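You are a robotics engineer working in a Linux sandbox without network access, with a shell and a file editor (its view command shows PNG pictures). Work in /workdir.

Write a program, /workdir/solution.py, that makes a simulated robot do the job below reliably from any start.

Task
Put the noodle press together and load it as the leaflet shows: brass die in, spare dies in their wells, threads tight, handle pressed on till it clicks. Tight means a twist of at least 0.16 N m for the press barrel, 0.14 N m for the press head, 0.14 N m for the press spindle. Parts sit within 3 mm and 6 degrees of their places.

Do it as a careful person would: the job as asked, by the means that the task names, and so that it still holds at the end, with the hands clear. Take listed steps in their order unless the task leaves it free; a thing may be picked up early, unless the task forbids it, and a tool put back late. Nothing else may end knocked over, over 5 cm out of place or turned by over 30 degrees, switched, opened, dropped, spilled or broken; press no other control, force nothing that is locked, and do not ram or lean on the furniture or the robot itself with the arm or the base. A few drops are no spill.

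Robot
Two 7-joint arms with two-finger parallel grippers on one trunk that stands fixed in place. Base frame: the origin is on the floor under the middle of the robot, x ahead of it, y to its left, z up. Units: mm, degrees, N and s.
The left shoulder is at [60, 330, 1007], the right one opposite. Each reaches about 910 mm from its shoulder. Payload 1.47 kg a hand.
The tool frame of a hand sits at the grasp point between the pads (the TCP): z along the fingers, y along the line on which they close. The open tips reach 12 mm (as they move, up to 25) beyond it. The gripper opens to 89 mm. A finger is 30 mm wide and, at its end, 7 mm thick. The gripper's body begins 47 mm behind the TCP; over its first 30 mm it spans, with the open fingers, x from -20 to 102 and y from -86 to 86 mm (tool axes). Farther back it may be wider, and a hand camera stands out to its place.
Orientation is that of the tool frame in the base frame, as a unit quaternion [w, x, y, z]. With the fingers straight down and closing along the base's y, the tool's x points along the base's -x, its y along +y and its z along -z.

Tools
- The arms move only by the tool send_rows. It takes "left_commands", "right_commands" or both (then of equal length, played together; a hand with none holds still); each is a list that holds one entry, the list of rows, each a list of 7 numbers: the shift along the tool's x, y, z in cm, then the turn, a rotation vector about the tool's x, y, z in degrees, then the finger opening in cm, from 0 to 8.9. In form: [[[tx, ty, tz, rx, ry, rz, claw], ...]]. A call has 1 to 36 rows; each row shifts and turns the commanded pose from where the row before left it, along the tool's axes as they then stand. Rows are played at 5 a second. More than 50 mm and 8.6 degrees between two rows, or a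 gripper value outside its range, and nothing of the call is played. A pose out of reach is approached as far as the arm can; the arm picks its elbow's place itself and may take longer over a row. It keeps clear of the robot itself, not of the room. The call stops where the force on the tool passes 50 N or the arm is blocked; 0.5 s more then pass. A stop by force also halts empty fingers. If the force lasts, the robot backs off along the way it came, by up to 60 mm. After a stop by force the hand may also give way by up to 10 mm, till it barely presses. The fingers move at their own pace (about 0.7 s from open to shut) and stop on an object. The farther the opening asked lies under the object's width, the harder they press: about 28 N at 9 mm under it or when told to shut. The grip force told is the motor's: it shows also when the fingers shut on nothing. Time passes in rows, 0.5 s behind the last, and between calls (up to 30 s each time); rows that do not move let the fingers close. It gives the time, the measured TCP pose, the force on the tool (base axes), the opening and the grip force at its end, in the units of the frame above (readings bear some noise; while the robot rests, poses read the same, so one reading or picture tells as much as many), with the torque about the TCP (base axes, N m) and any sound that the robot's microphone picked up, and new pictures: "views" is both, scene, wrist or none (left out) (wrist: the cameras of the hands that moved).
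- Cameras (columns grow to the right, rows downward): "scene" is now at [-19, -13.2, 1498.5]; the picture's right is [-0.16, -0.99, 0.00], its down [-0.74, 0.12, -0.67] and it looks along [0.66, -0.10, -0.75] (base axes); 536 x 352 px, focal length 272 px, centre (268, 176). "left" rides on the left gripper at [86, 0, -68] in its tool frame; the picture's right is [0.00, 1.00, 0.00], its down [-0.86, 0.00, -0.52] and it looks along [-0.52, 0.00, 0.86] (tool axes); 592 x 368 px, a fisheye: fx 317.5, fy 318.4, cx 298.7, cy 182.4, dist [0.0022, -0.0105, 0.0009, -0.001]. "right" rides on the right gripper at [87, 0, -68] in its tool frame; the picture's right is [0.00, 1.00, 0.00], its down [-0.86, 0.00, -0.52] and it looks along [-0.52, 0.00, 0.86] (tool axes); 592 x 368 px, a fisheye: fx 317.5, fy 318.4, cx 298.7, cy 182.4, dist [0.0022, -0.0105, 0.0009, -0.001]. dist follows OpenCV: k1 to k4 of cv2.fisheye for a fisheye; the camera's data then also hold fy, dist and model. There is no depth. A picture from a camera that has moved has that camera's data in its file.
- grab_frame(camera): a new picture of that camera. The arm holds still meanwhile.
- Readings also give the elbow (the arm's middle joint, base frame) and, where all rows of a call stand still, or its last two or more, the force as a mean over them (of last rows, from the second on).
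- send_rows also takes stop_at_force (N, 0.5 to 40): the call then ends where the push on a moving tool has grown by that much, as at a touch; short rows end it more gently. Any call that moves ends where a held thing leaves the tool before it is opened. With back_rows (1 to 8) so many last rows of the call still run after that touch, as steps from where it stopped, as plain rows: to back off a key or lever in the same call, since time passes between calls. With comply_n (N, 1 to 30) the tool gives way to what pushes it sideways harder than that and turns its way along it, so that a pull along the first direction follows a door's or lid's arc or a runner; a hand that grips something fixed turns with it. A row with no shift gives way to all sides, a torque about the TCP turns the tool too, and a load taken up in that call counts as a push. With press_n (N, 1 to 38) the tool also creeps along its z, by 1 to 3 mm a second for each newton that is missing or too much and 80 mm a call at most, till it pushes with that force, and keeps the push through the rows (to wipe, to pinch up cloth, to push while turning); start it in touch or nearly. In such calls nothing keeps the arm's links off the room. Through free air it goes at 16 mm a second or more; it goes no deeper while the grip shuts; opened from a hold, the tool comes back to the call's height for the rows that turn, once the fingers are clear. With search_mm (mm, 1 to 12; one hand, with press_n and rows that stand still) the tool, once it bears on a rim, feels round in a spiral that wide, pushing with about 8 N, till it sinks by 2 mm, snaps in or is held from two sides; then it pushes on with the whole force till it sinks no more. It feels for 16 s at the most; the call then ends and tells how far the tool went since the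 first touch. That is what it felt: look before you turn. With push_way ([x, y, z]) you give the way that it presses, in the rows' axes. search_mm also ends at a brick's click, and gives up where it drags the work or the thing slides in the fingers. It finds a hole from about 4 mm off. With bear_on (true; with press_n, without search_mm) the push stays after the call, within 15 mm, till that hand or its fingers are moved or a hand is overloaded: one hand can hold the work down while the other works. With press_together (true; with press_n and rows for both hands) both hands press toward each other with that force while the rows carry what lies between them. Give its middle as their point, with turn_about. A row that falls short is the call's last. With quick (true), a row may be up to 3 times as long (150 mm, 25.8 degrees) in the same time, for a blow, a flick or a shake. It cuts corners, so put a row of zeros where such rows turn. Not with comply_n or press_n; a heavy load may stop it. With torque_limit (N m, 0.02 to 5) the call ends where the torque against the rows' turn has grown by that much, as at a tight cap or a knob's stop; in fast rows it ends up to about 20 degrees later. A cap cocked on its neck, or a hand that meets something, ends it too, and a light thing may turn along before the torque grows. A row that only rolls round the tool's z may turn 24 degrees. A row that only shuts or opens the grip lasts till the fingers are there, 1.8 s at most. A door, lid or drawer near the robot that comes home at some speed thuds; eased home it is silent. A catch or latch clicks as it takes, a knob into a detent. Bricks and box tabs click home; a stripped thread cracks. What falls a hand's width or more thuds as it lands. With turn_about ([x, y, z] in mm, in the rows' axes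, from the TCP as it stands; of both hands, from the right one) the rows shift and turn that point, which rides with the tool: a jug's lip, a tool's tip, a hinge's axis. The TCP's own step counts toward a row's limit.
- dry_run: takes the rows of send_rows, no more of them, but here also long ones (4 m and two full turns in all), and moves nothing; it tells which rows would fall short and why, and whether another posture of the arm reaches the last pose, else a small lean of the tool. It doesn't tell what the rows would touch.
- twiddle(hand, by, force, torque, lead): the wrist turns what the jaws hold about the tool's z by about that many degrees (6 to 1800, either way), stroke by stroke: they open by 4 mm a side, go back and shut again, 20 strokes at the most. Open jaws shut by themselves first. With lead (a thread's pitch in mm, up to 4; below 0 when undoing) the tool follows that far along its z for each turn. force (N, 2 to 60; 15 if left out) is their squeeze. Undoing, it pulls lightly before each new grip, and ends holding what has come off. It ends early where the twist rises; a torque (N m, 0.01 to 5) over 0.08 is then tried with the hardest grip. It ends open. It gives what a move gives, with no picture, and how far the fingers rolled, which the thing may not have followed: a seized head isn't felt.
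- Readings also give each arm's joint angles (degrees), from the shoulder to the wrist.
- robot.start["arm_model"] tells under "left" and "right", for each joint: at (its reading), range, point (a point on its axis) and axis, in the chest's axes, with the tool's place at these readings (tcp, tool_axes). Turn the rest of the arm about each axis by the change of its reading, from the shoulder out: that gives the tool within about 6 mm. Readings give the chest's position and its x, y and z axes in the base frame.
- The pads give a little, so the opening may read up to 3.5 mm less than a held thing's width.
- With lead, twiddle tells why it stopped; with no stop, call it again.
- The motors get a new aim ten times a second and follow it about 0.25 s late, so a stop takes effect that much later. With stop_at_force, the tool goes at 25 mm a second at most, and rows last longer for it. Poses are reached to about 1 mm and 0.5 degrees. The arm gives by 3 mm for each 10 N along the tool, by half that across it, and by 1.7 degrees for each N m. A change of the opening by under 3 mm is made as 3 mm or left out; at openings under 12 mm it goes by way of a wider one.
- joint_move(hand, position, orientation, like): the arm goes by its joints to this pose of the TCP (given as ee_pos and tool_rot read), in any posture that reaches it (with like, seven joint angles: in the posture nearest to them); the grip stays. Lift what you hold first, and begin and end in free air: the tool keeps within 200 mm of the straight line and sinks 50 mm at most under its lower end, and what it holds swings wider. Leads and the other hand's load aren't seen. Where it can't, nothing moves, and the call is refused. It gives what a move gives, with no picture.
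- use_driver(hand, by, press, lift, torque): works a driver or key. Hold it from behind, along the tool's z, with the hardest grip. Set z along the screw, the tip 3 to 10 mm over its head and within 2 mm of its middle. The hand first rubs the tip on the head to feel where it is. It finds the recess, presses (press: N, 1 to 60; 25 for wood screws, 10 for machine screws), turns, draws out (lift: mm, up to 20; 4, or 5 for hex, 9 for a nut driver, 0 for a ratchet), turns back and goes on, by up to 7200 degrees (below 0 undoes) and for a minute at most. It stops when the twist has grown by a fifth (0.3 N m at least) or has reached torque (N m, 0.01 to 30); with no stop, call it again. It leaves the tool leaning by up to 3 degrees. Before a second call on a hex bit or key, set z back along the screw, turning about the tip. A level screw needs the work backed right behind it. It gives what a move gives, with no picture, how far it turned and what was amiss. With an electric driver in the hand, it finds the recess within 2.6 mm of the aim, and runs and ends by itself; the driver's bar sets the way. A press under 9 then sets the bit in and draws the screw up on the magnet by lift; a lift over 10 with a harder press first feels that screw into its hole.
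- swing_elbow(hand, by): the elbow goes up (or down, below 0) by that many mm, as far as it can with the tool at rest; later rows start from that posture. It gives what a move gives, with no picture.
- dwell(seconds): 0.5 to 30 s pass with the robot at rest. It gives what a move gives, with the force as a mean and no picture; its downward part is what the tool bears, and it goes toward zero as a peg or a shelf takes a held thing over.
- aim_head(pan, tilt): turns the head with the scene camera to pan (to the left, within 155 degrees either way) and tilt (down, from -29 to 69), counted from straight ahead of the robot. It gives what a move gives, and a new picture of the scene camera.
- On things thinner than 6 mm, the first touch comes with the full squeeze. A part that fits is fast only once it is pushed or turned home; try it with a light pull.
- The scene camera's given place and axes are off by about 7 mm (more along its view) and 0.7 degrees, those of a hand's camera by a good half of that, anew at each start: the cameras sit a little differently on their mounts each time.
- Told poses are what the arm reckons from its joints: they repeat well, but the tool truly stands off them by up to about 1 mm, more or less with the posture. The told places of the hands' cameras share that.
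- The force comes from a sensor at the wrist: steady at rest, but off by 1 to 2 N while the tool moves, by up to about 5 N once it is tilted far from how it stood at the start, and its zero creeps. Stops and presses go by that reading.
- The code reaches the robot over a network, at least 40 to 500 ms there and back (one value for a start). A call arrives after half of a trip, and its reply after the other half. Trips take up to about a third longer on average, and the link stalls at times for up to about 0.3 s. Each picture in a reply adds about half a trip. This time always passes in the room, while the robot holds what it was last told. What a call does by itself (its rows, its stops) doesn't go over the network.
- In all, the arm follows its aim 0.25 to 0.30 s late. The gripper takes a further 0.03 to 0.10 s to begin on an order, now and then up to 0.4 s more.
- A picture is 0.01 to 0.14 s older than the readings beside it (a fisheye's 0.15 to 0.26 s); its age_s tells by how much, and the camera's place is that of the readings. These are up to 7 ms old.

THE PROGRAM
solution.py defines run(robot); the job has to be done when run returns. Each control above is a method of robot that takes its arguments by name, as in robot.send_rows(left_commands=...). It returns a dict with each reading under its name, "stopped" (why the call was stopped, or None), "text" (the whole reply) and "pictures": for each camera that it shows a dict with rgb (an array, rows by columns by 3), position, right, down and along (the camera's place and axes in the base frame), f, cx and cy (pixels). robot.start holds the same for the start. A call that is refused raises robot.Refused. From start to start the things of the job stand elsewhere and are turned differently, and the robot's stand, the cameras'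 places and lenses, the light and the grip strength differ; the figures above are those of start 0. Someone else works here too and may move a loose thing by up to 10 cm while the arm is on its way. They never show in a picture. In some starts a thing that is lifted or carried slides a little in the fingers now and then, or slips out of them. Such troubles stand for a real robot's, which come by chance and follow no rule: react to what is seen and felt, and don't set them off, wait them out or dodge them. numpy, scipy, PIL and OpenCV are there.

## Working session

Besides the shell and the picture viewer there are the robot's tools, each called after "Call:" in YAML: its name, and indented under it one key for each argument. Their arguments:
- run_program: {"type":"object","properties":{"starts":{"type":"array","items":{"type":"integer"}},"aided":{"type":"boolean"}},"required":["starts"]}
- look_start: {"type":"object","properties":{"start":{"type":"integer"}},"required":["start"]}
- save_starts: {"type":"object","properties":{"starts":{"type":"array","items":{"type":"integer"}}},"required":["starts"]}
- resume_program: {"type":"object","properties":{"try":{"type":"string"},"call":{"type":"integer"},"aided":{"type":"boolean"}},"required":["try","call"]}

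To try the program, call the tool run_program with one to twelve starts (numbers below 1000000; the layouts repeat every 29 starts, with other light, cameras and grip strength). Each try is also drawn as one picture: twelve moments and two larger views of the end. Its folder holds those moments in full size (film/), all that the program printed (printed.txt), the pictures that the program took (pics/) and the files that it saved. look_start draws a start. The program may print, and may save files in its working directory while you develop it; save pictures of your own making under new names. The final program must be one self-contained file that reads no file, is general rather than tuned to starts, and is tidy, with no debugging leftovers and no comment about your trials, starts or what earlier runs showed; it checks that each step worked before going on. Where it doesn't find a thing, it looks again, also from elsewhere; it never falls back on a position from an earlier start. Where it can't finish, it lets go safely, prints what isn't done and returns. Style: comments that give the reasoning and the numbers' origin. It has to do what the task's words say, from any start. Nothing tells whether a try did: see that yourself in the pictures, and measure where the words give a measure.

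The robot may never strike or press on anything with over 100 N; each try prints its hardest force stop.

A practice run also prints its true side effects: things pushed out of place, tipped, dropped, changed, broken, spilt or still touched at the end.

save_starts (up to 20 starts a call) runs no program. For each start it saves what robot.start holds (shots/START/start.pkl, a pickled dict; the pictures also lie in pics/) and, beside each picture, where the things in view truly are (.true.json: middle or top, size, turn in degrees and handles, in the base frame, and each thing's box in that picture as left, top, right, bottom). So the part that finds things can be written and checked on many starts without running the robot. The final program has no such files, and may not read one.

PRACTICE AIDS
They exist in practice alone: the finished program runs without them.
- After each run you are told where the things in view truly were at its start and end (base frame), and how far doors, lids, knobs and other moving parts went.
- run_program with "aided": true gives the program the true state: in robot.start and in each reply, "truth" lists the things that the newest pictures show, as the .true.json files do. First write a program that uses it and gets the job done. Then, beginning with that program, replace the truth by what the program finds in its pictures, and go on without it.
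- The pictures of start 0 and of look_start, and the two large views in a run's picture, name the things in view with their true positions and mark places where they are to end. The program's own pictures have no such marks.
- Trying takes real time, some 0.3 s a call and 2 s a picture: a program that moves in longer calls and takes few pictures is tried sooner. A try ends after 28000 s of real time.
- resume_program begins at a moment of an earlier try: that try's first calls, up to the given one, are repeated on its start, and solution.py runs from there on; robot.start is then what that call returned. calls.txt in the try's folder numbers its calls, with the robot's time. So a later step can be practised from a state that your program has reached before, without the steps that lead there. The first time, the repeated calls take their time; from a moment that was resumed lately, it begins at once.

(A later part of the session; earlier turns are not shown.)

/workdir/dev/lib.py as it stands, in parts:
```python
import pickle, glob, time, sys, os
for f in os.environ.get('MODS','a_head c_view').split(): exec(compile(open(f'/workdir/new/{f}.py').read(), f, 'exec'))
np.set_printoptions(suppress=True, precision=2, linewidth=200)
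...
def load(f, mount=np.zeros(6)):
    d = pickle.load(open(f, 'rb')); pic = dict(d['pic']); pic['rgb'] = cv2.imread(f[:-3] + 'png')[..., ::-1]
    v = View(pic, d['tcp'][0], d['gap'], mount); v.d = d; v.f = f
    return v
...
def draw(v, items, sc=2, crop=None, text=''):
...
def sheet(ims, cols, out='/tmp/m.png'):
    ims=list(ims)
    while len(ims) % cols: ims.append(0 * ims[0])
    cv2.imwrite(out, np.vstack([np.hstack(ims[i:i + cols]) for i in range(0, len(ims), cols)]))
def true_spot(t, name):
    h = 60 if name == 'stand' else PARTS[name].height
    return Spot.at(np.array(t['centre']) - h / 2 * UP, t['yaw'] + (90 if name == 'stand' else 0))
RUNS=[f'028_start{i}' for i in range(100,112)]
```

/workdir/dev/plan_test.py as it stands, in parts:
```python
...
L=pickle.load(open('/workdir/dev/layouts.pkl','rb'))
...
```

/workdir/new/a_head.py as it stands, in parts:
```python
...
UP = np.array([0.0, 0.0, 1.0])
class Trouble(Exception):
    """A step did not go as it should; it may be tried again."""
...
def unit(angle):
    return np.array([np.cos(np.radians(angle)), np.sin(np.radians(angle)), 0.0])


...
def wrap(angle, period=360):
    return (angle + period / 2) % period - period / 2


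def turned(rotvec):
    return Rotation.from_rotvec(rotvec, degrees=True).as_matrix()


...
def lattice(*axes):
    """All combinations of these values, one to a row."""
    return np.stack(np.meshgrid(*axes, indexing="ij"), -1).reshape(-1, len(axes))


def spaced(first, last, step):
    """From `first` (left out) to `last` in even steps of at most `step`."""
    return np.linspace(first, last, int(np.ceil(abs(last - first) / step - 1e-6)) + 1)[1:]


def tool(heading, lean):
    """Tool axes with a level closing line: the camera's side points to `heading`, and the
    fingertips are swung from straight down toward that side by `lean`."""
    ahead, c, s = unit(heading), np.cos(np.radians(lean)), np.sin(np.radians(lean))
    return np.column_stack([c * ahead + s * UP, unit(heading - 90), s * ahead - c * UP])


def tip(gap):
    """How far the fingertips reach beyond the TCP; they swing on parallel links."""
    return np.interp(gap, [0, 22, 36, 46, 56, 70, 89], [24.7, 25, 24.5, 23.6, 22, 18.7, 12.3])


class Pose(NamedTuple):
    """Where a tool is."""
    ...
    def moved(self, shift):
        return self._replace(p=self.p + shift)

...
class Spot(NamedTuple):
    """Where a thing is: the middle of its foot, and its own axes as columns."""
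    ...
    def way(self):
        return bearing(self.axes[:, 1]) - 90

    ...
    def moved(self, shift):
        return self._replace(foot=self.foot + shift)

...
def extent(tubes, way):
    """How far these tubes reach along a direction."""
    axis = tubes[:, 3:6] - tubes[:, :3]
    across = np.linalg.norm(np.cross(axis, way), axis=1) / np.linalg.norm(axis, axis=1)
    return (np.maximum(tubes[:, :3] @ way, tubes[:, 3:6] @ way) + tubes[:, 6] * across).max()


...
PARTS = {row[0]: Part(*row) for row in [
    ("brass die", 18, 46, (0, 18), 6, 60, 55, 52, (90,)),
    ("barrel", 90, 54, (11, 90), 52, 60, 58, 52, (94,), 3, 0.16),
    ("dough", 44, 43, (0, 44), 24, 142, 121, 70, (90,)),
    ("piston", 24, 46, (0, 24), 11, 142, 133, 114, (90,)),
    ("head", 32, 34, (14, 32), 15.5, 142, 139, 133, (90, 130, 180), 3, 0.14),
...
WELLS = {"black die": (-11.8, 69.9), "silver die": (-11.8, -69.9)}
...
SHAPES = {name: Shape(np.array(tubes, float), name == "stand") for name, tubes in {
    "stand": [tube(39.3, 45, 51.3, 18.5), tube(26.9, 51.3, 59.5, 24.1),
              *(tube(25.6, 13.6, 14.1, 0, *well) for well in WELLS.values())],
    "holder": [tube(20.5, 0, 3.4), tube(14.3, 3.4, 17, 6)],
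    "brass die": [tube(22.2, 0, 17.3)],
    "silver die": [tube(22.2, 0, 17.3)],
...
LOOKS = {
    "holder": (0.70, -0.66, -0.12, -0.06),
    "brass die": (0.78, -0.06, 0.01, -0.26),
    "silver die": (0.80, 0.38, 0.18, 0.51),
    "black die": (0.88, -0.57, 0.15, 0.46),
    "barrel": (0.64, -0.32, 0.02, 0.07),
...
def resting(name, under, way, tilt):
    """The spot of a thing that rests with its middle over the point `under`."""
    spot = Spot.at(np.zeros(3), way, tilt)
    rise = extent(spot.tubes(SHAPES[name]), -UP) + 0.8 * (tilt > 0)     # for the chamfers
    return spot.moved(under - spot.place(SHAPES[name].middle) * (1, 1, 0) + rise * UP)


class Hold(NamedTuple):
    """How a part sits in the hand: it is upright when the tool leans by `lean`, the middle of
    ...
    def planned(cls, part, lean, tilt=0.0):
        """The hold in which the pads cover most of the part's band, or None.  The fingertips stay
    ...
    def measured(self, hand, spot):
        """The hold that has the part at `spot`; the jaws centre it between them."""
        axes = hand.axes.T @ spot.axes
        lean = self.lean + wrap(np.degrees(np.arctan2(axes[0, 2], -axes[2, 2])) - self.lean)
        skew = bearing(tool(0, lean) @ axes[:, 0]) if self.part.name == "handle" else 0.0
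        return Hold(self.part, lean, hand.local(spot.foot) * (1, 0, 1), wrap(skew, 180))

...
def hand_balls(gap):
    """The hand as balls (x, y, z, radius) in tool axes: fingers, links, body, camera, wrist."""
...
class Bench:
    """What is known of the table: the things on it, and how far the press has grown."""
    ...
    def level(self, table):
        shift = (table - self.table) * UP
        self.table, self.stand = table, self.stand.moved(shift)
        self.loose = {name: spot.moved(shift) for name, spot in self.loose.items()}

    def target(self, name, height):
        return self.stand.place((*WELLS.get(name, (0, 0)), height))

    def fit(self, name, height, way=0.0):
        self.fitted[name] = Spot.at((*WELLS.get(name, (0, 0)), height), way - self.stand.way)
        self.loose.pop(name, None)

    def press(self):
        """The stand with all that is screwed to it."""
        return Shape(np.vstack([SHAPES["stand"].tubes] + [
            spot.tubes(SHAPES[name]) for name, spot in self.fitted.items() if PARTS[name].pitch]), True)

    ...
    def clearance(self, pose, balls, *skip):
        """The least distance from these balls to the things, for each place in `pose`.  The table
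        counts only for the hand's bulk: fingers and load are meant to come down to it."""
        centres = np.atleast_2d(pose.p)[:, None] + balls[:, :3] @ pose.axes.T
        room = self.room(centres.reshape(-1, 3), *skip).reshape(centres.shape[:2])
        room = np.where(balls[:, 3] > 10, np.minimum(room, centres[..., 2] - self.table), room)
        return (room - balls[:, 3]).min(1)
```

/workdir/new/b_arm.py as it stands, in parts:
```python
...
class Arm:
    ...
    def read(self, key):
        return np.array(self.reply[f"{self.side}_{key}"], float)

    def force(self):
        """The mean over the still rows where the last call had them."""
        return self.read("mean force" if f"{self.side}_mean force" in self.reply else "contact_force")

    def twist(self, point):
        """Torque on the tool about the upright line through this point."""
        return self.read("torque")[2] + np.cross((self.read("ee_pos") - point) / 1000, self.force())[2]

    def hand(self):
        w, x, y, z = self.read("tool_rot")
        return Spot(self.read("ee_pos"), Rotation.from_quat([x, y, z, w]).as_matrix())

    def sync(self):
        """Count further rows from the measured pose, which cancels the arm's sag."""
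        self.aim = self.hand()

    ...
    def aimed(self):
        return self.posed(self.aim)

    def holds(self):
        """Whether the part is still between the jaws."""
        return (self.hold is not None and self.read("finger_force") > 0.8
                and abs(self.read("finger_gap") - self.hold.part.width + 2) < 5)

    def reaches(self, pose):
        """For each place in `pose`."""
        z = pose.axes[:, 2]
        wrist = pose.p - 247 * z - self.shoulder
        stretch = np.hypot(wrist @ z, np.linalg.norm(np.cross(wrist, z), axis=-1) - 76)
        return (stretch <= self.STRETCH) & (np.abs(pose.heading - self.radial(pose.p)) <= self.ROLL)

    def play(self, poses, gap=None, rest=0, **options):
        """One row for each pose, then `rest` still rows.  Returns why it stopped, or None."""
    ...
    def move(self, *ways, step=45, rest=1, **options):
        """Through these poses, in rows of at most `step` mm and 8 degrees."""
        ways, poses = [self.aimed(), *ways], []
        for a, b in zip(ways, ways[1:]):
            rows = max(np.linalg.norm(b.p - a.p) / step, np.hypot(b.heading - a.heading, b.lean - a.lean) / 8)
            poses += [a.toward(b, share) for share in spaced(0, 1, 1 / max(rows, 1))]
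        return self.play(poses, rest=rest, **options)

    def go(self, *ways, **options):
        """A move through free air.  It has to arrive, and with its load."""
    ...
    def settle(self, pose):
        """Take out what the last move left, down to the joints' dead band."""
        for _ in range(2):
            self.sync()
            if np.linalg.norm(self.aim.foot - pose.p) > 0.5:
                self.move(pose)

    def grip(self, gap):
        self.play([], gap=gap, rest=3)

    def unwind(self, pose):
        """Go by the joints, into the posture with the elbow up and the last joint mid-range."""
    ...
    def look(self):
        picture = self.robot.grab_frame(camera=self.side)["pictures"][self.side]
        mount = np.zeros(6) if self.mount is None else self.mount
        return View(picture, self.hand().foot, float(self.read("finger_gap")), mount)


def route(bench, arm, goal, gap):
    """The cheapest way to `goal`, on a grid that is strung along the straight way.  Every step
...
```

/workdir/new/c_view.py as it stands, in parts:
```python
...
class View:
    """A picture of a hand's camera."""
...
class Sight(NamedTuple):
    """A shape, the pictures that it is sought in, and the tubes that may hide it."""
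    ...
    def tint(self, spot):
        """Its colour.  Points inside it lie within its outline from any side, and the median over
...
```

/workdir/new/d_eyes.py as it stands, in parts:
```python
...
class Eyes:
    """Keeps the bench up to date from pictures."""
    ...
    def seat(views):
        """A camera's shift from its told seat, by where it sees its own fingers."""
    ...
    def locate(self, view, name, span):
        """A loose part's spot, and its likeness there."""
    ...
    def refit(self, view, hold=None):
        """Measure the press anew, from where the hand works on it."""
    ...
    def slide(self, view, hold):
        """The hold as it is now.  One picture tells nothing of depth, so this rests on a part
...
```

```bash
cd /workdir/new; cat > e_plan.py <<'EOF'


# ---------------------------------------------------------------- choosing a grip

class Plan(NamedTuple):
    arm: Arm
    hold: Hold
    put: Pose           # where the hand sets the part in, or down
    sweep: float = 0    # how far it turns there, clockwise
    take: float = 0     # its heading at the pick, counted from the part's way
    tilt: float = 0     # of the part at the pick, counted toward the heading
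    opening: float = 0

    def grasp(self, spot):
        radial = self.arm.radial(spot.foot)
        return self.hold.pose(spot.foot, radial + wrap(spot.way + self.take - radial), self.tilt)

    def rise(self):
        """The lift that takes the fingertips 15 mm over the part."""
        axes = tool(0, self.hold.lean - self.tilt)
        tubes = self.hold.spot(Spot(np.zeros(3), axes)).tubes(SHAPES[self.hold.part.name])
        return (extent(tubes, UP) - tip(self.hold.part.width) * axes[2, 2] + 15 * abs(axes[2, 0]) + 15) * UP


class Planner:
    """Finds the hand, lean and headings that serve both at the pick and at the put.  Far places
    are only reached with a leaning tool, and a part keeps its lean in the hand.  Each choice is
    (cost, plan); leaning, turning away from straight ahead and tight room all cost."""
    LEANS = [*range(-40, -9, 3), -5, 0, 5, *range(10, 62, 3)]     # beyond these the hand meets the table
    NONE = (np.inf, None)

    def __init__(self, bench, arms):
        self.bench, self.arms = bench, arms

    @staticmethod
    def leaning(lean):
        """Under 10 degrees the fingers hide what the camera is to see."""
        return max(abs(lean), 20 - abs(lean)) ** 2 / 80

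    def at_press(self, arm, hold):
        part, bench = hold.part, self.bench
        radial = arm.radial(bench.target(part.name, 0))
        if part.name in WELLS:
            # The wrist has to lean away from the tall press.
            outward = bench.stand.way + 90 * np.sign(WELLS[part.name][1]) + 180 * (hold.lean > 0)
            options = [(abs(off) / 5, radial + wrap(outward + off - radial), 0) for off in range(-50, 51, 10)]
        elif part.pitch:
            options = [((120 - sweep) / 8, radial + sweep / 2, sweep) for sweep in (120, 100, 80)]
        elif part.name == "handle":
            options = [(0, radial + 55, 110)]   # a square comes round every 90 degrees; the rest tightens
        else:
            options = [(abs(off) / 5, radial + off, 0) for off in (0, 20, -20)]
        # The fingertips are meant to come close to the press; the rest of the hand is not.
        balls = hand_balls(part.width + 12)
        balls = balls[(balls[:, 3] > 10) | (balls[:, 2] < 15) & (part.name in WELLS)]
        feet = np.array([bench.target(part.name, height) for height in (part.rest, part.rim + 20)])
        for cost, first, sweep in sorted(options) if self.LEANS[0] <= hold.lean <= self.LEANS[-1] else []:
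            poses = [hold.pose(feet, first - turn) for turn in {0, sweep / 2, sweep}]
            if all(arm.reaches(pose).all() for pose in poses) and all(
                    bench.clearance(pose, balls + (0, 0, 0, 9) * (balls[:, 3:] > 10), part.name).min() > 3
                    for pose in poses):
                return cost + self.leaning(hold.lean), Plan(arm, hold, hold.pose(feet[0], first), sweep)
        return self.NONE

    def on_table(self, arm, hold, tilt=0.0):
        """Set a part down on a free place, nearer to upright than `tilt`.  Let go within about
        half of its tipping angle, it falls onto its foot.  If the hand cannot turn it that far, it
        is laid with its top toward the robot's side, from where the next grip can."""
        part, bench, sign = hold.part, self.bench, np.sign(tilt) or 1
        standing = 0.6 * np.degrees(np.arctan2(2 * SHAPES[part.name].tubes[0, 6], part.height))
        ends = [(end, end, range(-120, 121, 40)) for end in np.arange(0, standing, 4) if part.name != "spindle"]
        ends += [(100 + end, end, np.array([-120, 120]) - 180 * (sign < 0))
                 for end in part.lies if end <= abs(tilt) + 1]
        places = lattice(np.arange(570, 720, 30), arm.sign * np.arange(60, 520, 30), [bench.table])
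        away = np.linalg.norm(places - bench.loose[part.name].foot, axis=1) / 20 + (places[:, 0] - 570) / 15
        away += np.maximum(105 - bench.room(places + 10 * UP, part.name), 0)
        balls = np.vstack([hand_balls(part.width + 12), hold.balls()])
        for cost, end, headings in ends:
            lean = hold.lean - sign * end
            for place, off in product(places[np.argsort(away)[:6]], sorted(wrap(np.array(headings)), key=abs)):
                if not self.LEANS[0] <= lean <= self.LEANS[-1]:
                    break
                heading = arm.radial(place) + off
                pose = hold.pose(resting(part.name, place, heading, sign * end).foot, heading, sign * end)
                both = pose.moved(np.array([0, 60])[:, None] * UP)
                tips = pose.p[2] + tip(part.width) * pose.axes[2, 2] - 15 * abs(pose.axes[2, 0])
                if tips > bench.table + 1 and arm.reaches(both).all() and bench.clearance(both, balls, part.name).min() > 8:
                    return cost + self.leaning(lean), Plan(arm, hold, pose)
        return self.NONE

    def taken(self, plan, tilt):
        """The plan, with the best heading and opening for the pick."""
        arm, part = plan.arm, plan.hold.part
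        spot = self.bench.loose[part.name]
        if part.name == "handle":
            # Jaws that close askew swing the bar into line, which lets a far one be reached.
            options = [(abs(skew), side + skew, 46 + 0.9 * abs(skew))
                       for side in (0, 180) for skew in range(-40, 41, 10)]
        else:
            takes = [180 * (tilt < 0)] if tilt % 180 else range(0, 360, 10)
            options = [(0, take, part.width + 16) for take in takes]
        near, best = plan.put.heading - plan.sweep / 2 - arm.radial(plan.put.p), self.NONE
        for cost, take, opening in options:
            plan = plan._replace(take=take, tilt=tilt, opening=opening)
            pose = plan.grasp(spot)
            cost += abs(pose.heading - arm.radial(pose.p) - near) / 12
            both = pose.moved(np.array([0 * UP, plan.rise()]))
            if cost < best[0] and arm.reaches(both).all():
                skip = (part.name, "holder") if part.name == "spindle" else (part.name,)
                room = self.bench.clearance(both, hand_balls(opening), *skip).min()
                cost += 2 * max(0, 14 - room)
                if room > 2 and cost < best[0]:
                    best = cost, plan
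        return best

    def carry(self, part, to_press):
        """How to take a loose part to the press, or to a free place; None if there is no way."""
        spot, best = self.bench.loose[part.name], self.NONE
        tilt = round(spot.tilt)
        for lean, arm, tilt in product(sorted(self.LEANS, key=self.leaning), self.arms, {tilt, -tilt}):
            # Each hand prefers its own side of the press.
            cost = self.leaning(lean) + max(0, arm.sign * (self.bench.stand.foot[1] - spot.foot[1])) / 10
            hold = Hold.planned(part, lean + tilt, tilt) if cost < best[0] else None
            if hold is not None:
                more, plan = self.at_press(arm, hold) if to_press else self.on_table(arm, hold, tilt)
                if cost + more < best[0]:
                    last, plan = self.taken(plan, tilt)
                    if cost + more + last < best[0]:
                        best = cost + more + last, plan
        return best[1]

    def in_place(self, part, busy):
        """How to turn a part that is on the press already."""
        options = [(cost + 5 * (arm is not busy), plan) for arm, lean in product(self.arms, range(10, 50, 3))
                   for cost, plan in [self.at_press(arm, Hold.planned(part, lean))]]
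        plan = min(options, key=lambda option: option[0])[1]
        if plan is None:
            raise Trouble(f"no hand can turn the {part.name}")
        return plan
EOF
cat > f_job.py <<'EOF'


# ---------------------------------------------------------------- the job

class Job:
    TRIES = 8       # for each step; a fallen part can take three of them to get back on its feet
    # Where to try a part when it lands on its opening's rim: rings of about its clearance.
    PROBES = [0 * UP] + [radius * unit(angle) for radius, step in ((1.3, 90), (2.6, 45))
                         for angle in range(0, 360, step)]

    def __init__(self, robot):
        self.robot = robot
        self.bench = Bench()
        self.arms = [Arm(robot, "left"), Arm(robot, "right")]
        self.eyes = Eyes(self.bench)
        self.planner = Planner(self.bench, self.arms)
        self.busy = None        # the arm that is over the work; the other one is parked
        self.surveys = 0
        self.tables = {}        # the table's height as each camera has measured it
        self.twists = {}        # the greatest that each thread has borne

    # ---- moving about ----

    def home(self, arm):
        return Pose(self.bench.point(540, arm.sign * 420, 240), 0.0, 20.0)

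    def park(self, arm):
        self.travel(arm, self.home(arm))
        if np.abs(arm.read("joint angles")[[2, 4]]).max() > 40:     # the elbow has wandered
            arm.unwind(self.home(arm))

    def travel(self, arm, goal, gap=None):
        if self.busy not in (None, arm):
            self.park(self.busy)
        self.busy = arm
        arm.go(*route(self.bench, arm, goal, arm.gap if gap is None else gap), gap=gap)

    def backed(self, arm, pose, distance):
        """The pose, drawn back along the fingers by as much of this as there is reach and room."""
        poses = pose.moved(-np.linspace(distance, 0, 10)[:, None] * pose.axes[:, 2])
        good = arm.reaches(poses) & (self.bench.clearance(poses, hand_balls(70)) > 10)
        return pose._replace(p=poses.p[good.argmax()]) if good.any() else pose

    # ---- looking ----

    def survey(self):
        """Both cameras look over their halves of the table, each time from somewhat elsewhere."""
        ahead, aside = ((0, 0), (-40, 50), (0, -40))[self.surveys % 3]
        self.surveys += 1
        views = []
        for arm in sorted(self.arms, key=lambda arm: arm is not self.busy):
            own = []
            for y, lean in ((50, 50), (160, 36), (270, 50), (380, 36))[::1 if arm is self.busy else -1]:
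                place = self.bench.point(600 + ahead, arm.sign * (y + aside) - 50, 280)
                self.travel(arm, Pose(place, 0.0, lean), gap=60)
                own.append(arm.look())
            if arm.mount is None:
                arm.mount = self.eyes.seat(own)
            views += own
        self.eyes.survey(views)

    def calibrate(self, arm):
        """Views of the stand from several sides and heights, with it in the middle and at the
        sides of the picture, fix the camera's true mount and the table's height."""
        views, point = [], self.bench.target("", 10)
        for distance, swing, least, aside in ((270, 0, 25, -150), (270, 0, 25, 150), (240, 60, 25, 0),
                                              (220, 20, 45, 0), (215, 0, 15, 0), (240, -60, 25, 0)):
            for lean in range(least, 62, 5):
                heading = arm.radial(point) + swing
                axes = tool(heading, lean)
                # The stand is kept a little above the picture's middle, off the fingers.
                pose = Pose(point - axes @ (View.SEAT + distance * np.array([-0.45, 0, 0.89]) + (0, aside, 0)),
                            heading, lean)
                if arm.reaches(pose) and self.bench.clearance(pose, hand_balls(60))[0] > 20:
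                    self.travel(arm, pose, gap=60)
                    views.append(arm.look())
                    break
        if len(views) < 3:
            raise Trouble(f"the {arm.side} camera cannot get round the stand")
        arm.mount, self.bench.stand = self.eyes.calibrate(views, arm.mount)
        self.tables[arm.side] = self.bench.stand.foot[2]
        self.bench.stand = self.bench.stand.moved((self.bench.table - self.bench.stand.foot[2]) * UP)
        self.bench.level(np.mean(list(self.tables.values())))

    def get_ready(self):
        if self.bench.stand is None:
            self.survey()
        for arm in self.arms[::-1]:
            if arm.side not in self.tables:
                self.calibrate(arm)

    # ---- picking up and setting down ----

    def pick(self, plan):
        """Returns the plan to go on with: a part that is not quite where it was gets a new one."""
        arm, part, bench = plan.arm, plan.hold.part, self.bench
        name, rise = part.name, plan.rise()
        # First from high enough to clear the part if it has been moved a little, then from close by.
        for back, span in ((80, 42), (0, 6)):
            self.travel(arm, self.backed(arm, plan.grasp(bench.loose[name]).moved(rise), back), gap=plan.opening)
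            spot, likeness = self.eyes.locate(arm.look(), name, span)
            if likeness < self.eyes.SEEN * LOOKS[name][0] / 0.7 or np.linalg.norm(spot.foot - bench.loose[name].foot) > 12:
                raise Trouble(f"the {name} is no longer where it was")
            bench.loose[name] = spot
        pose = plan.grasp(spot)
        arm.go(pose.moved(rise - 8 * UP))
        if arm.move(pose, step=5, stop_at_force=6) and arm.now().p[2] > pose.p[2] + 3:
            raise Trouble(f"the fingers met something on their way down to the {name}")
        if not arm.reply["stopped"]:
            arm.settle(pose)
        else:
            arm.move(arm.now().moved(UP))       # off the table, so that the jaws can close
        # Rigid parts get the full squeeze.  Dough dents from 7 N; 5 mm under its width is 3 N.
        arm.grip(part.width - 5 if name == "dough" else 0)
        self.eyes.fallen.add(name)
        arm.hold = plan.hold
        if not arm.holds():
            raise Trouble(f"the jaws missed the {name}")
        view = arm.look()
        arm.hold = plan.hold.measured(view.hand, self.eyes.locate(view, name, 4)[0])
        del bench.loose[name]
        arm.sync()
        # The spindle has to be drawn out of its holder, which is 17 mm high.
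        arm.go(arm.now().moved((30 if name == "spindle" else 22) * UP), step=10)

    def let_go(self, arm):
        plan = Plan(arm, arm.hold, arm.now(), tilt=arm.hold.lean - arm.now().lean)
        arm.grip(arm.hold.part.width + 12)
        arm.hold = None
        arm.sync()
        arm.go(arm.now().moved(plan.rise()), step=12)

    def set_down(self, arm, pose):
        """Carry the held part to this pose on the table and leave it there."""
        name = arm.hold.part.name
        self.travel(arm, pose.moved(30 * UP))
        arm.hold = self.eyes.slide(arm.look(), arm.hold) if abs(pose.lean - arm.hold.lean) < 5 else arm.hold
        arm.move(pose.moved(-3 * UP), step=2, stop_at_force=3)
        self.let_go(arm)

    def stand_up(self, part):
        """Move a part that cannot be taken to the press as it lies."""
        if part.name == "head" and self.bench.loose["head"].tilt > 1:
            part = part._replace(width=62, band=(0, 12.5))      # its disc covers the knob
        plan = self.planner.carry(part._replace(low=min(part.low, part.band[0] + 2)), False)
        if plan is None:
            raise Trouble(f"no hand can take the {part.name} where it is")
        self.pick(plan)
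        self.set_down(plan.arm, plan.put)
        self.survey()

    def fetch(self, part):
        """Pick a part up and carry it to just over its opening, measuring both on the way."""
        bench, name = self.bench, part.name
        for _ in range(4):
            if name not in bench.loose:
                self.eyes.fallen.add(name)
                raise Trouble(f"the {name} is not to be seen")
            spot = bench.loose[name]
            # A lying part is stood up and taken afresh.  The spindle cannot stand; it goes in as
            # it is taken, provided that it lies free and so at the tilt that is reckoned with.
            free = bench.room(spot.place(np.linspace(0, part.height, 5)[:, None] * UP), name).min() > 18
            plan = self.planner.carry(part, True) if spot.tilt < 1 or name == "spindle" and free else None
            if plan is not None:
                break
            self.stand_up(part)
        else:
            raise Trouble(f"the {name} cannot be brought to where a hand can use it")
        self.pick(plan)
        arm, heading = plan.arm, plan.put.heading
        # Held back from the opening, and the handle's bar also aside, the part does not hide it.
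        aside = 0 if name in WELLS else -45 * unit(heading) + 30 * (name == "handle") * unit(heading - 90)
        self.travel(arm, arm.hold.pose(bench.target(name, part.rim + 25) + aside, heading))
        view = arm.look()
        arm.hold = self.eyes.slide(view, arm.hold)
        self.eyes.refit(view, arm.hold)
        arm.go(arm.hold.pose(bench.target(name, part.rim + 20), heading), step=15)
        return plan

    def foot_height(self, arm):
        return arm.hand().place(arm.hold.foot)[2] - self.bench.table

    def lower(self, plan, offset, height, force=4):
        """Let the part down beside its target by `offset` until it touches or its foot is at
        `height`.  Tells the foot's height."""
        arm, part = plan.arm, plan.hold.part

        def pose(height):
            return arm.hold.pose(self.bench.target(part.name, height) + offset, plan.put.heading)

        if self.foot_height(arm) < part.rim + 4:
            arm.go(arm.now().moved((part.rim + 5 - self.foot_height(arm)) * UP), step=5)
        arm.go(pose(part.rim + 5), step=10)
        arm.settle(pose(part.rim + 5))
        arm.move(pose(height), step=1.5, stop_at_force=force)
        if not arm.holds():
            raise Trouble(f"the {part.name} slipped out of the hand")
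        return self.foot_height(arm)

    def set_in(self, part):
        """Dies, dough and piston are lowered into their openings and let go."""
        bench, name = self.bench, part.name
        if name not in bench.fitted:
            plan = self.fetch(part)
            # A well is too shallow to be told from its rim by feel; the picture has to tell.
            if not any(self.lower(plan, offset, part.rest - 3 * (name in WELLS)) < part.rest + 2.5
                       for offset in self.PROBES):
                raise Trouble(f"the {name} does not go in")
            self.let_go(plan.arm)
            bench.fit(name, part.home)
            self.travel(plan.arm, self.backed(plan.arm, plan.arm.now(), 50))
            view = plan.arm.look()
            self.eyes.refit(view)
            if not self.eyes.seated(view, name):
                del bench.fitted[name]
                raise Trouble(f"the {name} does not sit in its place")

    # ---- threads ----

    def turn(self, arm, axis, heading, step, pitch=0.0, **options):
        """Turn the hand about the upright line through `axis`, following a thread's pitch."""
        start = arm.aimed()
        poses = [Pose(axis + turned(angle * UP) @ (start.p - axis) + pitch * angle / 360 * UP,
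                      start.heading + angle, start.lean) for angle in spaced(0, heading - start.heading, step)]
        return arm.play(poses, **options)

    def tighten(self, plan, axis, zero, name):
        """Go on in steps of 2 degrees until the twist is 1.6 times what is asked, or the hand's
        sweep is used up.  The margin is several times the reading's noise; a step adds 0.07 N m."""
        arm, goal, last = plan.arm, 1.6 * PARTS[name].tight, plan.put.heading - plan.sweep
        while self.twists.get(name, 0) < goal and arm.aimed().heading > last + 1:
            self.turn(arm, axis, arm.aimed().heading - 2, 2, rest=3)
            self.twists[name] = max(self.twists.get(name, 0), arm.twist(axis) - zero)
        return self.twists.get(name, 0) >= goal

    def engage(self, part):
        """Set a part on its thread and give it a first turn; a light pull tells if it has caught."""
        plan = self.fetch(part)
        arm = plan.arm
        for offset in self.PROBES:
            if self.lower(plan, offset, part.rest - 5) > part.rest + 3.5:
                continue
            arm.move(arm.aimed().moved(-1.5 * UP))
            self.turn(arm, self.bench.target("", 0) + offset, plan.put.heading - plan.sweep, 7, part.pitch,
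                      torque_limit=0.13)
            arm.sync()
            before, angle = arm.now(), plan.put.heading - arm.now().heading
            arm.move(before.moved(5 * UP), step=1.5, rest=2)    # the arm gives: about 4 N
            if arm.now().p[2] < before.p[2] + 3:
                arm.move(before)
                self.bench.fit(part.name, part.rest - part.pitch * angle / 360)
                return self.let_go(arm)
        raise Trouble(f"the {part.name}'s thread does not catch")

    def screw_on(self, part):
        """Stroke by stroke, since the tool's own axis cannot be set upright that far out."""
        bench, name = self.bench, part.name
        if name not in bench.fitted:
            self.engage(part)
        plan = self.planner.in_place(part, self.busy)
        arm, first, height = plan.arm, plan.put.heading, bench.fitted[name].foot[2]
        self.travel(arm, plan.hold.pose(bench.target("", height), first).moved(plan.rise()), gap=part.width + 12)
        self.eyes.refit(arm.look())
        axis, seated = bench.target("", 0), 0
        pose = plan.hold.pose(bench.target("", height), first)
        if arm.move(pose, step=5, stop_at_force=6):
            raise Trouble(f"the fingers met something on their way down to the {name}")
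        # The pads may slip, so up to a turn more is allowed for.  On the thin spindle they slip
        # before it is as tight as wanted; the handle finishes that.
        for _ in range(int(((height - part.home) / part.pitch + 1) * 360 / plan.sweep) + 2):
            arm.sync()
            arm.move(plan.hold.pose(bench.target("", height), first), rest=3)
            zero = arm.twist(axis)
            arm.grip(0)
            arm.hold = plan.hold
            if not arm.holds():
                raise Trouble(f"the jaws missed the {name}")
            # A stop takes effect 0.25 s late, so the stroke is slow where the seat may come.
            near = height - part.home < part.pitch * (plan.sweep + 40) / 360
            stopped = self.turn(arm, axis, first - plan.sweep, 3.4 if near else 7, part.pitch, torque_limit=0.13)
            height = max(height - part.pitch * (first - arm.now().heading) / 360, part.home)
            bench.fit(name, height)
            if stopped and not near:
                print(f"The {name} turns hard {height - part.home:.0f} mm before its seat.")
            tight = (stopped or seated) and near and self.tighten(plan, axis, zero, name)
            seated += height == part.home or bool(stopped and near)
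            if tight or name == "spindle" and seated > 1:
                bench.fit(name, part.home)
                return self.let_go(arm)
            arm.grip(part.width + 12)
            arm.hold = None
            arm.sync()
            self.turn(arm, axis, first, 8)
        raise Trouble(f"the {name} does not get tight")

    # ---- the handle ----

    def key(self, plan, offset):
        """Turn the handle on the spindle's top under a light push until it drops onto the square."""
        arm, part, axis = plan.arm, plan.hold.part, self.bench.target("", 0) + offset
        top = self.lower(plan, offset, part.rest - 4, force=3)
        if top > part.rim - 6:
            arm.move(arm.aimed().moved(-3 * UP))
            for heading in spaced(plan.put.heading, plan.put.heading - plan.sweep, 4):
                self.turn(arm, axis, heading, 4, rest=2)
                if self.foot_height(arm) < top - 2.2:
                    break
            arm.sync()
            arm.move(arm.now().moved((part.rest - 4 - self.foot_height(arm)) * UP), step=1.5, stop_at_force=5)
        return self.foot_height(arm) < part.rim - 7

    def fit_handle(self, part):
        bench = self.bench
        if part.name not in bench.fitted:
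            plan = self.fetch(part)
            arm, rounds = plan.arm, 0
            arm.heard.clear()
            zero = arm.twist(arm.hand().place(arm.hold.foot))
            for offset in self.PROBES:
                # Like a ratchet: when the sweep is used up, the handle is lifted and set on anew.
                while rounds < 4 and self.key(plan, offset):
                    rounds += 1
                    if self.tighten(plan, bench.target("", 0) + offset, zero, "spindle") or self.clicked(arm):
                        rounds = 4
                if rounds == 4:
                    break
            else:
                raise Trouble("the handle does not find the spindle's square")
            bench.fit(part.name, part.rest, arm.hold.spot(arm.hand()).way)
            self.let_go(arm)
        self.click(part)

    @staticmethod
    def clicked(arm):
        return any("snap" in sound or "click" in sound for sound in arm.heard)

    def click(self, part):
        """The pads would slide on the hub, so the shut fingertips push on its top."""
        arm, top = self.busy, self.bench.target("", part.rest + part.height)
        heading = arm.radial(top)
        for lean in range(8, 50, 2):    # leaning, they touch with their low edge
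            pose = Pose(top - tool(heading, lean) @ (-14, 0, tip(0)), heading, lean)
            if arm.reaches(pose.moved(15 * UP)):
                break
        self.travel(arm, pose.moved(15 * UP), gap=0)
        arm.grip(0)
        arm.move(pose.moved(-6 * UP), step=1.5, stop_at_force=4)
        # The arm gives about 1 mm for each N.  A catch takes 35 N at most, and the robot stops at 50.
        for _ in range(18):
            if self.clicked(arm) or arm.force()[2] > 42:
                break
            arm.move(arm.aimed().moved(arm.force() * (0.3, 0.3, 0) - 3 * UP), rest=3)
        arm.move(pose.moved(15 * UP), step=10)
        arm.sync()
        if not self.clicked(arm):
            raise Trouble("the handle has not clicked")

    # ---- trouble ----

    def free_hand(self):
        """Leave what the hand holds where it is safe, and lift the hand off the work."""
        arm = self.busy
        arm.sync()
        if arm.holds() and not arm.move(arm.now().moved(25 * UP), step=4, stop_at_force=5):
            part = arm.hold.part
            if part.name == "spindle" and "holder" in self.bench.loose and abs(arm.hold.lean) < 62:
                holder = self.bench.loose["holder"].foot
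                pose = arm.hold.pose(holder, arm.radial(holder))
            else:
                plan = self.planner.on_table(arm, arm.hold, arm.hold.lean - arm.now().lean)[1]
                pose = plan and plan.put
            if pose is not None:
                return self.set_down(arm, pose)
        # It is fast on the press, or gone.
        arm.grip(min(max(arm.read("finger_gap") + 12, arm.gap), 89))
        arm.hold = None
        arm.sync()
        arm.move(arm.now().moved(30 * UP), step=6, stop_at_force=10)
        arm.sync()

    def take_stock(self):
        """Look everything over.  A part that has fallen right into its place may stay there."""
        self.survey()
        for name, spot in list(self.bench.loose.items()):
            part = PARTS.get(name)
            if part and not part.pitch and name != "handle" and spot.tilt < 1 and np.linalg.norm(
                    spot.foot - self.bench.target(name, part.home)) < 2:
                self.bench.fit(name, part.home)

    def attempt(self, step, *arguments):
        """Whether the step got done; after any trouble the hand is freed and stock is taken."""
        for attempt in range(self.TRIES):
            try:
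                if attempt:
                    self.free_hand()
                    self.take_stock()
                step(*arguments)
                return True
            except (Trouble, self.robot.Refused) as trouble:
                print(f"Trouble: {trouble}.")
        return False

    def work(self):
        for arm in self.arms:
            arm.unwind(self.home(arm))
        left = list(PARTS)
        if self.attempt(self.get_ready):
            for name, part in PARTS.items():
                step = self.screw_on if part.pitch else self.fit_handle if name == "handle" else self.set_in
                # Each part of the press needs those before it; the spare dies need none.
                if (name == left[0] or name in WELLS) and self.attempt(step, part):
                    left.remove(name)
        if self.busy.hold is not None:
            self.attempt(self.free_hand)
        self.attempt(self.park, self.busy)
        left += [f"{name}'s thread" for name, part in PARTS.items()
                 if name not in left and self.twists.get(name, 0) < part.tight]
        print(f"Not done: {', '.join(left)}." if left else "The press is assembled and loaded.")


def run(robot):
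    Job(robot).work()
EOF
cat > ../dev/devlog.py <<'EOF'


# ======== development logging (not part of the final program) ========
import pickle, sys, time, os
LOG = open("log.txt", "w", buffering=1)
np.set_printoptions(suppress=True, precision=1, linewidth=250, floatmode="fixed")
LONG = {"stand": "noodle press stand", "barrel": "press barrel", "dough": "dough roll", "piston": "press piston",
        "head": "press head", "spindle": "press spindle", "handle": "press handle"}
SHORT = {v: k for k, v in LONG.items()}
TRUE, COUNT, JOB, T0 = {}, [0], [], time.time()
_print = print


def print(*a):
    _print(*a); _print("!!", *a, file=LOG)


def log(*a): _print(*a, file=LOG)


def caller():
    f, out, name = sys._getframe(2), [], ""
    while f:
        if isinstance(f.f_locals.get("self"), Job) and f.f_code.co_name not in ("attempt", "work", "run", "w"):
            out.append(f.f_code.co_name)
            if not name and isinstance(f.f_locals.get("part"), Part): name = f.f_locals["part"].name
        f = f.f_back
    return [o for o in out if o[0] != "<"], name


def err(name, spot):
    t = TRUE.get(name)
    if not t: return ""
    h = 60 if name == "stand" else PARTS[name].height
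    e = spot.place(h / 2 * UP) - t["centre"]
    return f"err{e}" + (f" tilt {spot.tilt:.0f}/{t['tilt']} way {spot.way:.0f}/{t['yaw']}" if t["tilt"] > 2 or spot.tilt > 2 or name == "handle" else "")


def _look(self):
    r = self.robot.grab_frame(camera=self.side)
    pic = r["pictures"][self.side]
    truth = {SHORT.get(t["name"], t["name"]): t for t in r.get("truth", [])}
    who, name = caller()
    for n, t in truth.items():
        if n in TRUE and n != name and np.linalg.norm(np.subtract(t["centre"], TRUE[n]["centre"])) > 4:
            log("   TRUTH MOVED", n, TRUE[n]["centre"], t["centre"], t["tilt"])
    TRUE.update(truth)
    COUNT[0] += 1
    f = f"v{COUNT[0]:03d}_{self.side[0]}_{who[0]}_{name.replace(' ', '_')}"
    cv2.imwrite(f + ".png", pic["rgb"][..., ::-1])
    b = JOB[0].bench
    hold = self.hold and (self.hold.part.name, *self.hold[1:])
    pickle.dump(dict(pic={k: v for k, v in pic.items() if k != "rgb"}, truth=truth, known=dict(TRUE), side=self.side, tag=who[0] + " " + name,
                     tcp=tuple(self.hand()), gap=float(self.read("finger_gap")), hold=hold, mount=self.mount, table=b.table,
                     stand=b.stand and tuple(b.stand), leaflet=b.leaflet and tuple(b.leaflet), loose={k: tuple(v) for k, v in b.loose.items()},
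                     fitted={k: tuple(v) for k, v in b.fitted.items()}, fallen=set(JOB[0].eyes.fallen), twists=dict(JOB[0].twists),
                     mounts=[a.mount for a in JOB[0].arms], tables=dict(JOB[0].tables), calls=CALLS[0]), open(f + ".pkl", "wb"))
    LAST[0] = f
    return View(pic, self.hand().foot, float(self.read("finger_gap")), np.zeros(6) if self.mount is None else self.mount)


LAST, CALLS = [""], [0]
Arm.look = _look


def after(cls, name, tell):
    old = getattr(cls, name)

    def w(self, *a, **k):
        t = time.time()
        out = old(self, *a, **k)
        s = tell(self, out, *a, **k)
        if s: log(s + (f" [{time.time() - t:.0f}s]" if time.time() - t > 3 and cls is not Arm else ""))
        return out
    setattr(cls, name, w)


def _play(self, out, poses, gap=None, rest=0, **o):
    who, name = caller()
    r, now = self.reply, self.now()
    if who[0] == "travel" and not out: return
    s = (f" {'<'.join(who[:2])} t{r['t']:.0f} {self.side[0]} n{len(poses)} h{now.heading:.0f} l{now.lean:.0f} d{self.hand().foot - self.aim.foot} F{self.force()} "
         f"Tz{self.read('torque')[2]:.2f} g{self.read('finger_gap')}/{self.read('finger_force'):.0f}")
    if self.hold is not None: s += f" foot{JOB[0].foot_height(self):.1f}"
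    return s + f" {(out or '')[out.find(':') + 1 if out else 0:][:50]} {r.get('heard') or ''}"


after(Arm, "play", _play)
_like = Sight.likeness
LK = [0]


def _lk(self, spot):
    out = _like(self, spot); LK[0] = out[0]; return out


Sight.likeness = _lk
after(Eyes, "locate", lambda s, o, v, n, sp: f"* {LAST[0]} locate lk{o[1]:.2f} {err(n, o[0])}")
after(Eyes, "refit", lambda s, o, v, h=None: f"* {LAST[0]} refit lk{LK[0]:.2f} {err('stand', s.bench.stand)}")
after(Eyes, "slide", lambda s, o, v, h: f"* {LAST[0]} slide lk{LK[0]:.2f} by{o.foot - h.foot} {err(h.part.name, o.spot(v.hand))}")
after(Eyes, "seated", lambda s, o, v, n: f"* {LAST[0]} seated {o} lk{LK[0]:.2f} true {TRUE.get(n, {}).get('centre')} {TRUE.get(n, {}).get('tilt')} stand {TRUE.get('stand', {}).get('centre')}")
after(Eyes, "calibrate", lambda s, o, v, m: f"* calibrate n{len(v)} mount{o[0]} {err('stand', o[1])} z{o[1].foot[2]:.1f}")
after(Eyes, "survey", lambda s, o, v: f"* {LAST[0]} survey stand {s.bench.stand.foot} {err('stand', s.bench.stand)} leaflet {s.bench.leaflet and s.bench.leaflet.foot}\n" + "\n".join(
    f"     {n} {p.foot} t{p.tilt:.0f} {err(n, p)}" for n, p in s.bench.loose.items()))
_plan = lambda s, o, p, *a: f"* plan {p.name} " + (f"{o.arm.side} lean{o.hold.lean:.0f} tilt{o.tilt} take{o.take} foot{o.hold.foot} put{o.put.p} h{o.put.heading:.0f} l{o.put.lean:.0f} sw{o.sweep}" if o else "NONE") + f" real{time.time() - T0:.0f}"
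after(Planner, "carry", _plan)
after(Planner, "in_place", _plan)
after(Job, "tighten", lambda s, o, *a: f"* tighten {o} {s.twists}")
_init = Job.__init__


def _job_init(self, robot):
    JOB.append(self)
    TRUE.update({SHORT.get(t["name"], t["name"]): t for t in robot.start.get("truth", [])})
    _init(self, robot)


Job.__init__ = _job_init
EOF
cat > ../build.sh <<'EOF'
#!/bin/bash
# usage: build.sh dev|final [extra files]
cd /workdir
mode=$1; shift
cat new/a_head.py new/c_view.py new/d_eyes.py new/b_arm.py new/e_plan.py new/f_job.py > solution.py
if [ $mode = dev ]; then cat dev/devlog.py "$@" >> solution.py; fi
python3 -m py_compile solution.py; wc -l solution.py
EOF
cd ..; ./build.sh dev; python3 -m pyflakes solution.py 2>&1 | head
```

```text
1700 solution.py
python3.13: No module named pyflakes
```

```bash
cd /workdir/dev; export OMP_NUM_THREADS=1 OPENBLAS_NUM_THREADS=1; sed -i "s/'a_head c_view'/'a_head c_view d_eyes b_arm e_plan f_job'/" lib.py; cat > t10.py <<'EOF'
from lib import *
for run in RUNS[int(sys.argv[1])::2]:
    t0=time.time(); b=Bench(); E=Eyes(b)
    V={s:views(run,f'_{s}_survey') for s in 'lr'}
    m={s:E.seat(V[s]) for s in 'lr'}
    E.survey(V['l']+V['r']); K=V['r'][-1].d['known']
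    e={n:np.linalg.norm((b.loose[n].foot-true_spot(K[n],n).foot)) if n in b.loose else 999 for n in PARTS}
    s=f"{run} {time.time()-t0:.0f}s {np.array(list(e.values()))} holder {'holder' in b.loose} leaf {b.leaflet.foot[:2]}"
    for side in 'rl':
        try:
            C=views(run,f'_{side}_calibrate',{side:m[side]}); mm,at=E.calibrate(C,m[side]); s+=f" {at.foot-true_spot(C[-1].d['known']['stand'],'stand').foot}"
        except Trouble as t: s+=' '+str(t)
    print(s,f'{time.time()-t0:.0f}s')
EOF
python3 t10.py 0 > /tmp/o0 2>&1 & python3 t10.py 1 > /tmp/o1 2>&1; wait; cat /tmp/o0 /tmp/o1; head -30 plan_test.py; python3 -c "
import pickle; L=pickle.load(open('layouts.pkl','rb')); print(type(L)); k=list(L)[0]; print(L[k] if isinstance(L,dict) else k)" | cut -c1-1500
```

```text
028_start100 10s [999.     0.8    4.4    3.31   0.91   1.9    3.78   7.61   4.4 ] holder True leaf [ 907. -138.] [-0.01  0.49 -0.05] [0.05 0.1  0.09] 12s
028_start102 9s [0.52 0.38 0.6  1.78 1.19 2.08 2.02 0.24 1.03] holder True leaf [889. -39.] [-0.22  0.11 -0.52] [0.44 0.44 0.28] 11s
028_start104 8s [1.57 1.6  0.91 1.51 1.72 1.4  0.82 1.52 0.89] holder True leaf [925. -24.] the stand is no longer where it was the stand is no longer where it was 9s
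028_start106 9s [0.27 0.56 1.79 2.38 0.49 2.64 2.77 0.79 0.73] holder True leaf [901. -78.] [-0.82  1.45  0.28] [-0.49  0.14 -0.12] 11s
028_start108 9s [2.88 1.22 2.15 1.6  3.3  1.65 1.78 2.63 2.93] holder True leaf [892. -15.] the stand is no longer where it was the stand is no longer where it was 10s
028_start110 11s [2.94 3.78 2.31 3.59 3.92 3.58 3.58 3.54 2.21] holder True leaf [ 898. -177.] [ 0.61 -0.13  0.87] [-0.57  0.24  0.01] 13s
028_start101 10s [0.51 1.11 1.43 1.48 0.38 1.14 1.89 0.21 1.26] holder True leaf [868. -87.] [-0.14  0.06 -0.26] [-0.04 -0.35  0.65] 12s
028_start103 10s [1.79 1.55 1.2  1.66 1.37 1.46 1.09 2.34 1.17] holder True leaf [982. -99.] [ 0.34 -1.19 -0.63] [-0.27  0.27 -1.27] 11s
028_start105 9s [2.94 2.44 1.55 0.27 3.06 1.13 1.43 2.94 0.59] holder True leaf [868. -87.] [ 0.14 -0.29 -0.28] [-0.11  0.23 -0.26] 11s
028_start107 11s [0.48 1.93 1.09 2.34 0.08 1.93 2.15 1.01 1.71] holder True leaf [895. -78.] [-0.2  -0.99 -2.56] [-1.26 -0.23  0.08] 13s
028_start109 9s [1.55 1.3  1.12 0.69 1.29 0.52 0.42 1.26 1.28] holder True leaf [892.   9.] [ 0.19  0.15 -0.25] [ 0.33 -0.11  0.38] 11s
028_start111 12s [1.73 3.52 4.58 3.38 2.86 0.85 1.19 1.21 3.92] holder True leaf [937. -93.] [-0.74 -1.11 -1.76] [-0.25 -1.11 -0.59] 14s
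import sys,pickle,time; sys.path.insert(0,'/workdir')
from solution import *
L=pickle.load(open('/workdir/dev/layouts.pkl','rb'))
class R: pass
for i in range(29):
    r=R(); r.start=pickle.load(open(f'/workdir/shots/{i}/start.pkl','rb'))
    JOB.clear(); TRUE.clear(); j=Job(r); TRUE.update({SHORT.get(k,k):v for k,v in L[i].items()}); j.eyes.scan([])
    out=[]; t0=time.time()
    for n in PARTS:
        try:
            p=j.plan(n); rad=p.arm.radial(j.bench.point(j.bench.loose[n]))
            out.append(f"{n[:3]} {p.arm.side[0]}{p.hold.lean:+d} {p.take-rad:+4.0f} {p.sweep or round(p.put-p.arm.radial(j.bench.target(n,0)))}"+(f" o{p.opening:.0f}" if n=='handle' else ''))
        except Trouble as e: out.append(n+' FAIL')
        del j.bench.loose[n]; j.bench.done.append(n)
    print(i,' | '.join(out),round(time.time()-t0,1))
print(j.arms[0].shoulder,j.arms[1].shoulder)
<class 'dict'>
{'noodle press stand': {'name': 'noodle press stand', 'centre': [725.0, -60.0, 765.0], 'size': [204.0, 124.0, 60.0], 'yaw': -88.0, 'tilt': 0, 'foot_top_z': [735.0, 795.0], 'box': [6, 217, 80, 274]}, 'brass die': {'name': 'brass die', 'centre': [622.0, 111.0, 744.0], 'size': [46.0, 46.0, 18.0], 'yaw': -110.0, 'tilt': 0, 'foot_top_z': [735.0, 753.0], 'box': [62, 198, 85, 223]}, 'dough roll': {'name': 'dough roll', 'centre': [583.0, -119.0, 757.0], 'size': [43.0, 43.0, 44.0], 'yaw': -107.0, 'tilt': 0, 'foot_top_z': [735.0, 779.0], 'box': [-11, 181, 11, 208]}, 'press piston': {'name': 'press piston', 'centre': [604.0, -409.0, 747.0], 'size': [46.0, 46.0, 24.0], 'yaw': -78.0, 'tilt': 0, 'foot_top_z': [735.0, 759.0], 'box': [-50, 187, -37, 205]}, 'silver die': {'name': 'silver die', 'centre': [548.0, -282.0, 744.0], 'size': [46.0, 46.0, 18.0], 'yaw': -118.0, 'tilt': 0, 'foot_top_z': [735.0, 753.0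], 'box': [-39, 168, -26, 188]}, 'black die': {'name': 'black die', 'centre': [706.0, 161.0, 744.0], 'size': [46.0, 46.0, 18.0], 'yaw': -52.0, 'tilt': 0, 'foot_top_z': [735.0, 753.0], 'box': [94, 232, 117, 255]}, 'press barrel': {'name': 'press barrel', 'centre': [748.0, 262.0, 780.0], 'size': [64.0, 64.0, 90.0], 'yaw': -84.0, 'tilt': 0, 'foot_top_z': [735.0, 825.0], 'box': [123, 246, 156, 296]}, 'press head': {'name': 'press head', 'centre': [834.0, 158.0, 751.0], 'size': [62.0, 62.0, 32.0], 'yaw': -66.0, 'tilt': 0, 'foot_top_z': [735.0, 767.0], 'box': [111, 272, 134, 299]}, 'press spindle
```

```bash
cd /workdir/dev; export OMP_NUM_THREADS=1 OPENBLAS_NUM_THREADS=1; cat > t11.py <<'EOF'
from lib import *
run='028_start100'
b=Bench(); E=Eyes(b)
V={s:views(run,f'_{s}_survey') for s in 'lr'}
m={s:E.seat(V[s]) for s in 'lr'}; print(m, pickle.load(open('m1.pkl','rb'))[run,'l'],pickle.load(open('m1.pkl','rb'))[run,'r'])
K=V['r'][-1].d['known']; T=true_spot(K['brass die'],'brass die'); print(T.foot)
old=E.rate
def rate(n,s,p):
    r=old(n,s,p)
    if np.linalg.norm(p.foot-T.foot)<40 or n=='brass die': print(n,p.foot,round(r,2),np.round(s.likeness(p),2),s.tint(p))
    return r
E.rate=rate
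fp=E.find_parts
def f(v,p): print(p[np.linalg.norm(p-T.foot,axis=1)<60]); fp(v,p)
E.find_parts=f
E.survey(V['l']+V['r'])
sheet([draw(v,[('brass die',T)],1) for v in V['l']+V['r'][2:]],3)
EOF
python3 t11.py
```

```text
{'l': array([-1.17, -2.88,  7.53,  0.  ,  0.  ,  0.  ]), 'r': array([0.43, 1.48, 0.99, 0.  , 0.  , 0.  ])} [-0.92 -2.54  7.24  0.14 -0.19 -0.14] [-0.78  0.16  1.51 -0.76  0.38 -0.57]
[556.  15. 735.]
[[559.   0. 735.]]
holder [555.73  17.28 735.  ] 0.03 [0.31 5.79] [0.2  0.18 0.14]
brass die [460.92 539.36 735.  ] -0.36 [0.25 1.08] [-0.29  0.13  0.37]
brass die [461.73 600.71 735.  ] -0.38 [0.24 1.7 ] [-0.29  0.14  0.38]
brass die [555.62  14.6  735.  ] 0.29 [0.54 5.93] [0.19 0.16 0.07]
brass die [ 547.53 -188.63  735.  ] 0.08 [0.38 4.78] [-0.09  0.06  0.13]
brass die [ 604.44 -301.25  735.  ] 0.08 [0.72 5.18] [0.28 0.19 0.52]
brass die [630.79 110.25 735.  ] 0.08 [0.64 5.17] [-0.41  0.13  0.43]
brass die [ 664.72 -374.75  735.  ] 0.24 [0.82 5.28] [-0.34 -0.7  -0.55]
brass die [700.97 241.31 735.  ] 0.06 [0.28 6.  ] [-0.19  0.    0.01]
brass die [714.72  87.33 735.  ] -0.61 [0.38 7.52] [-0.47  0.51  0.65]
brass die [719.3  101.91 735.  ] -0.56 [0.47 7.26] [-0.5   0.6   0.68]
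brass die [700.75 242.41 735.  ] 0.06 [0.27 6.  ] [-0.19  0.    0.01]
brass die [ 770.1  -362.67  735.  ] 0.1 [0.38 5.79] [-0.67 -0.17 -0.16]
silver die [555.62  14.6  735.  ] 0.34 [0.54 5.93] [0.19 0.16 0.07]
black die [555.3   13.99 735.  ] 0.21 [0.51 5.96] [0.21 0.16 0.08]
dough [559.42  14.5  735.  ] 0.19 [0.3  5.71] [0.17 0.16 0.06]
piston [558.44  15.18 735.  ] -0.08 [0.51 5.91] [0.21 0.18 0.11]
```

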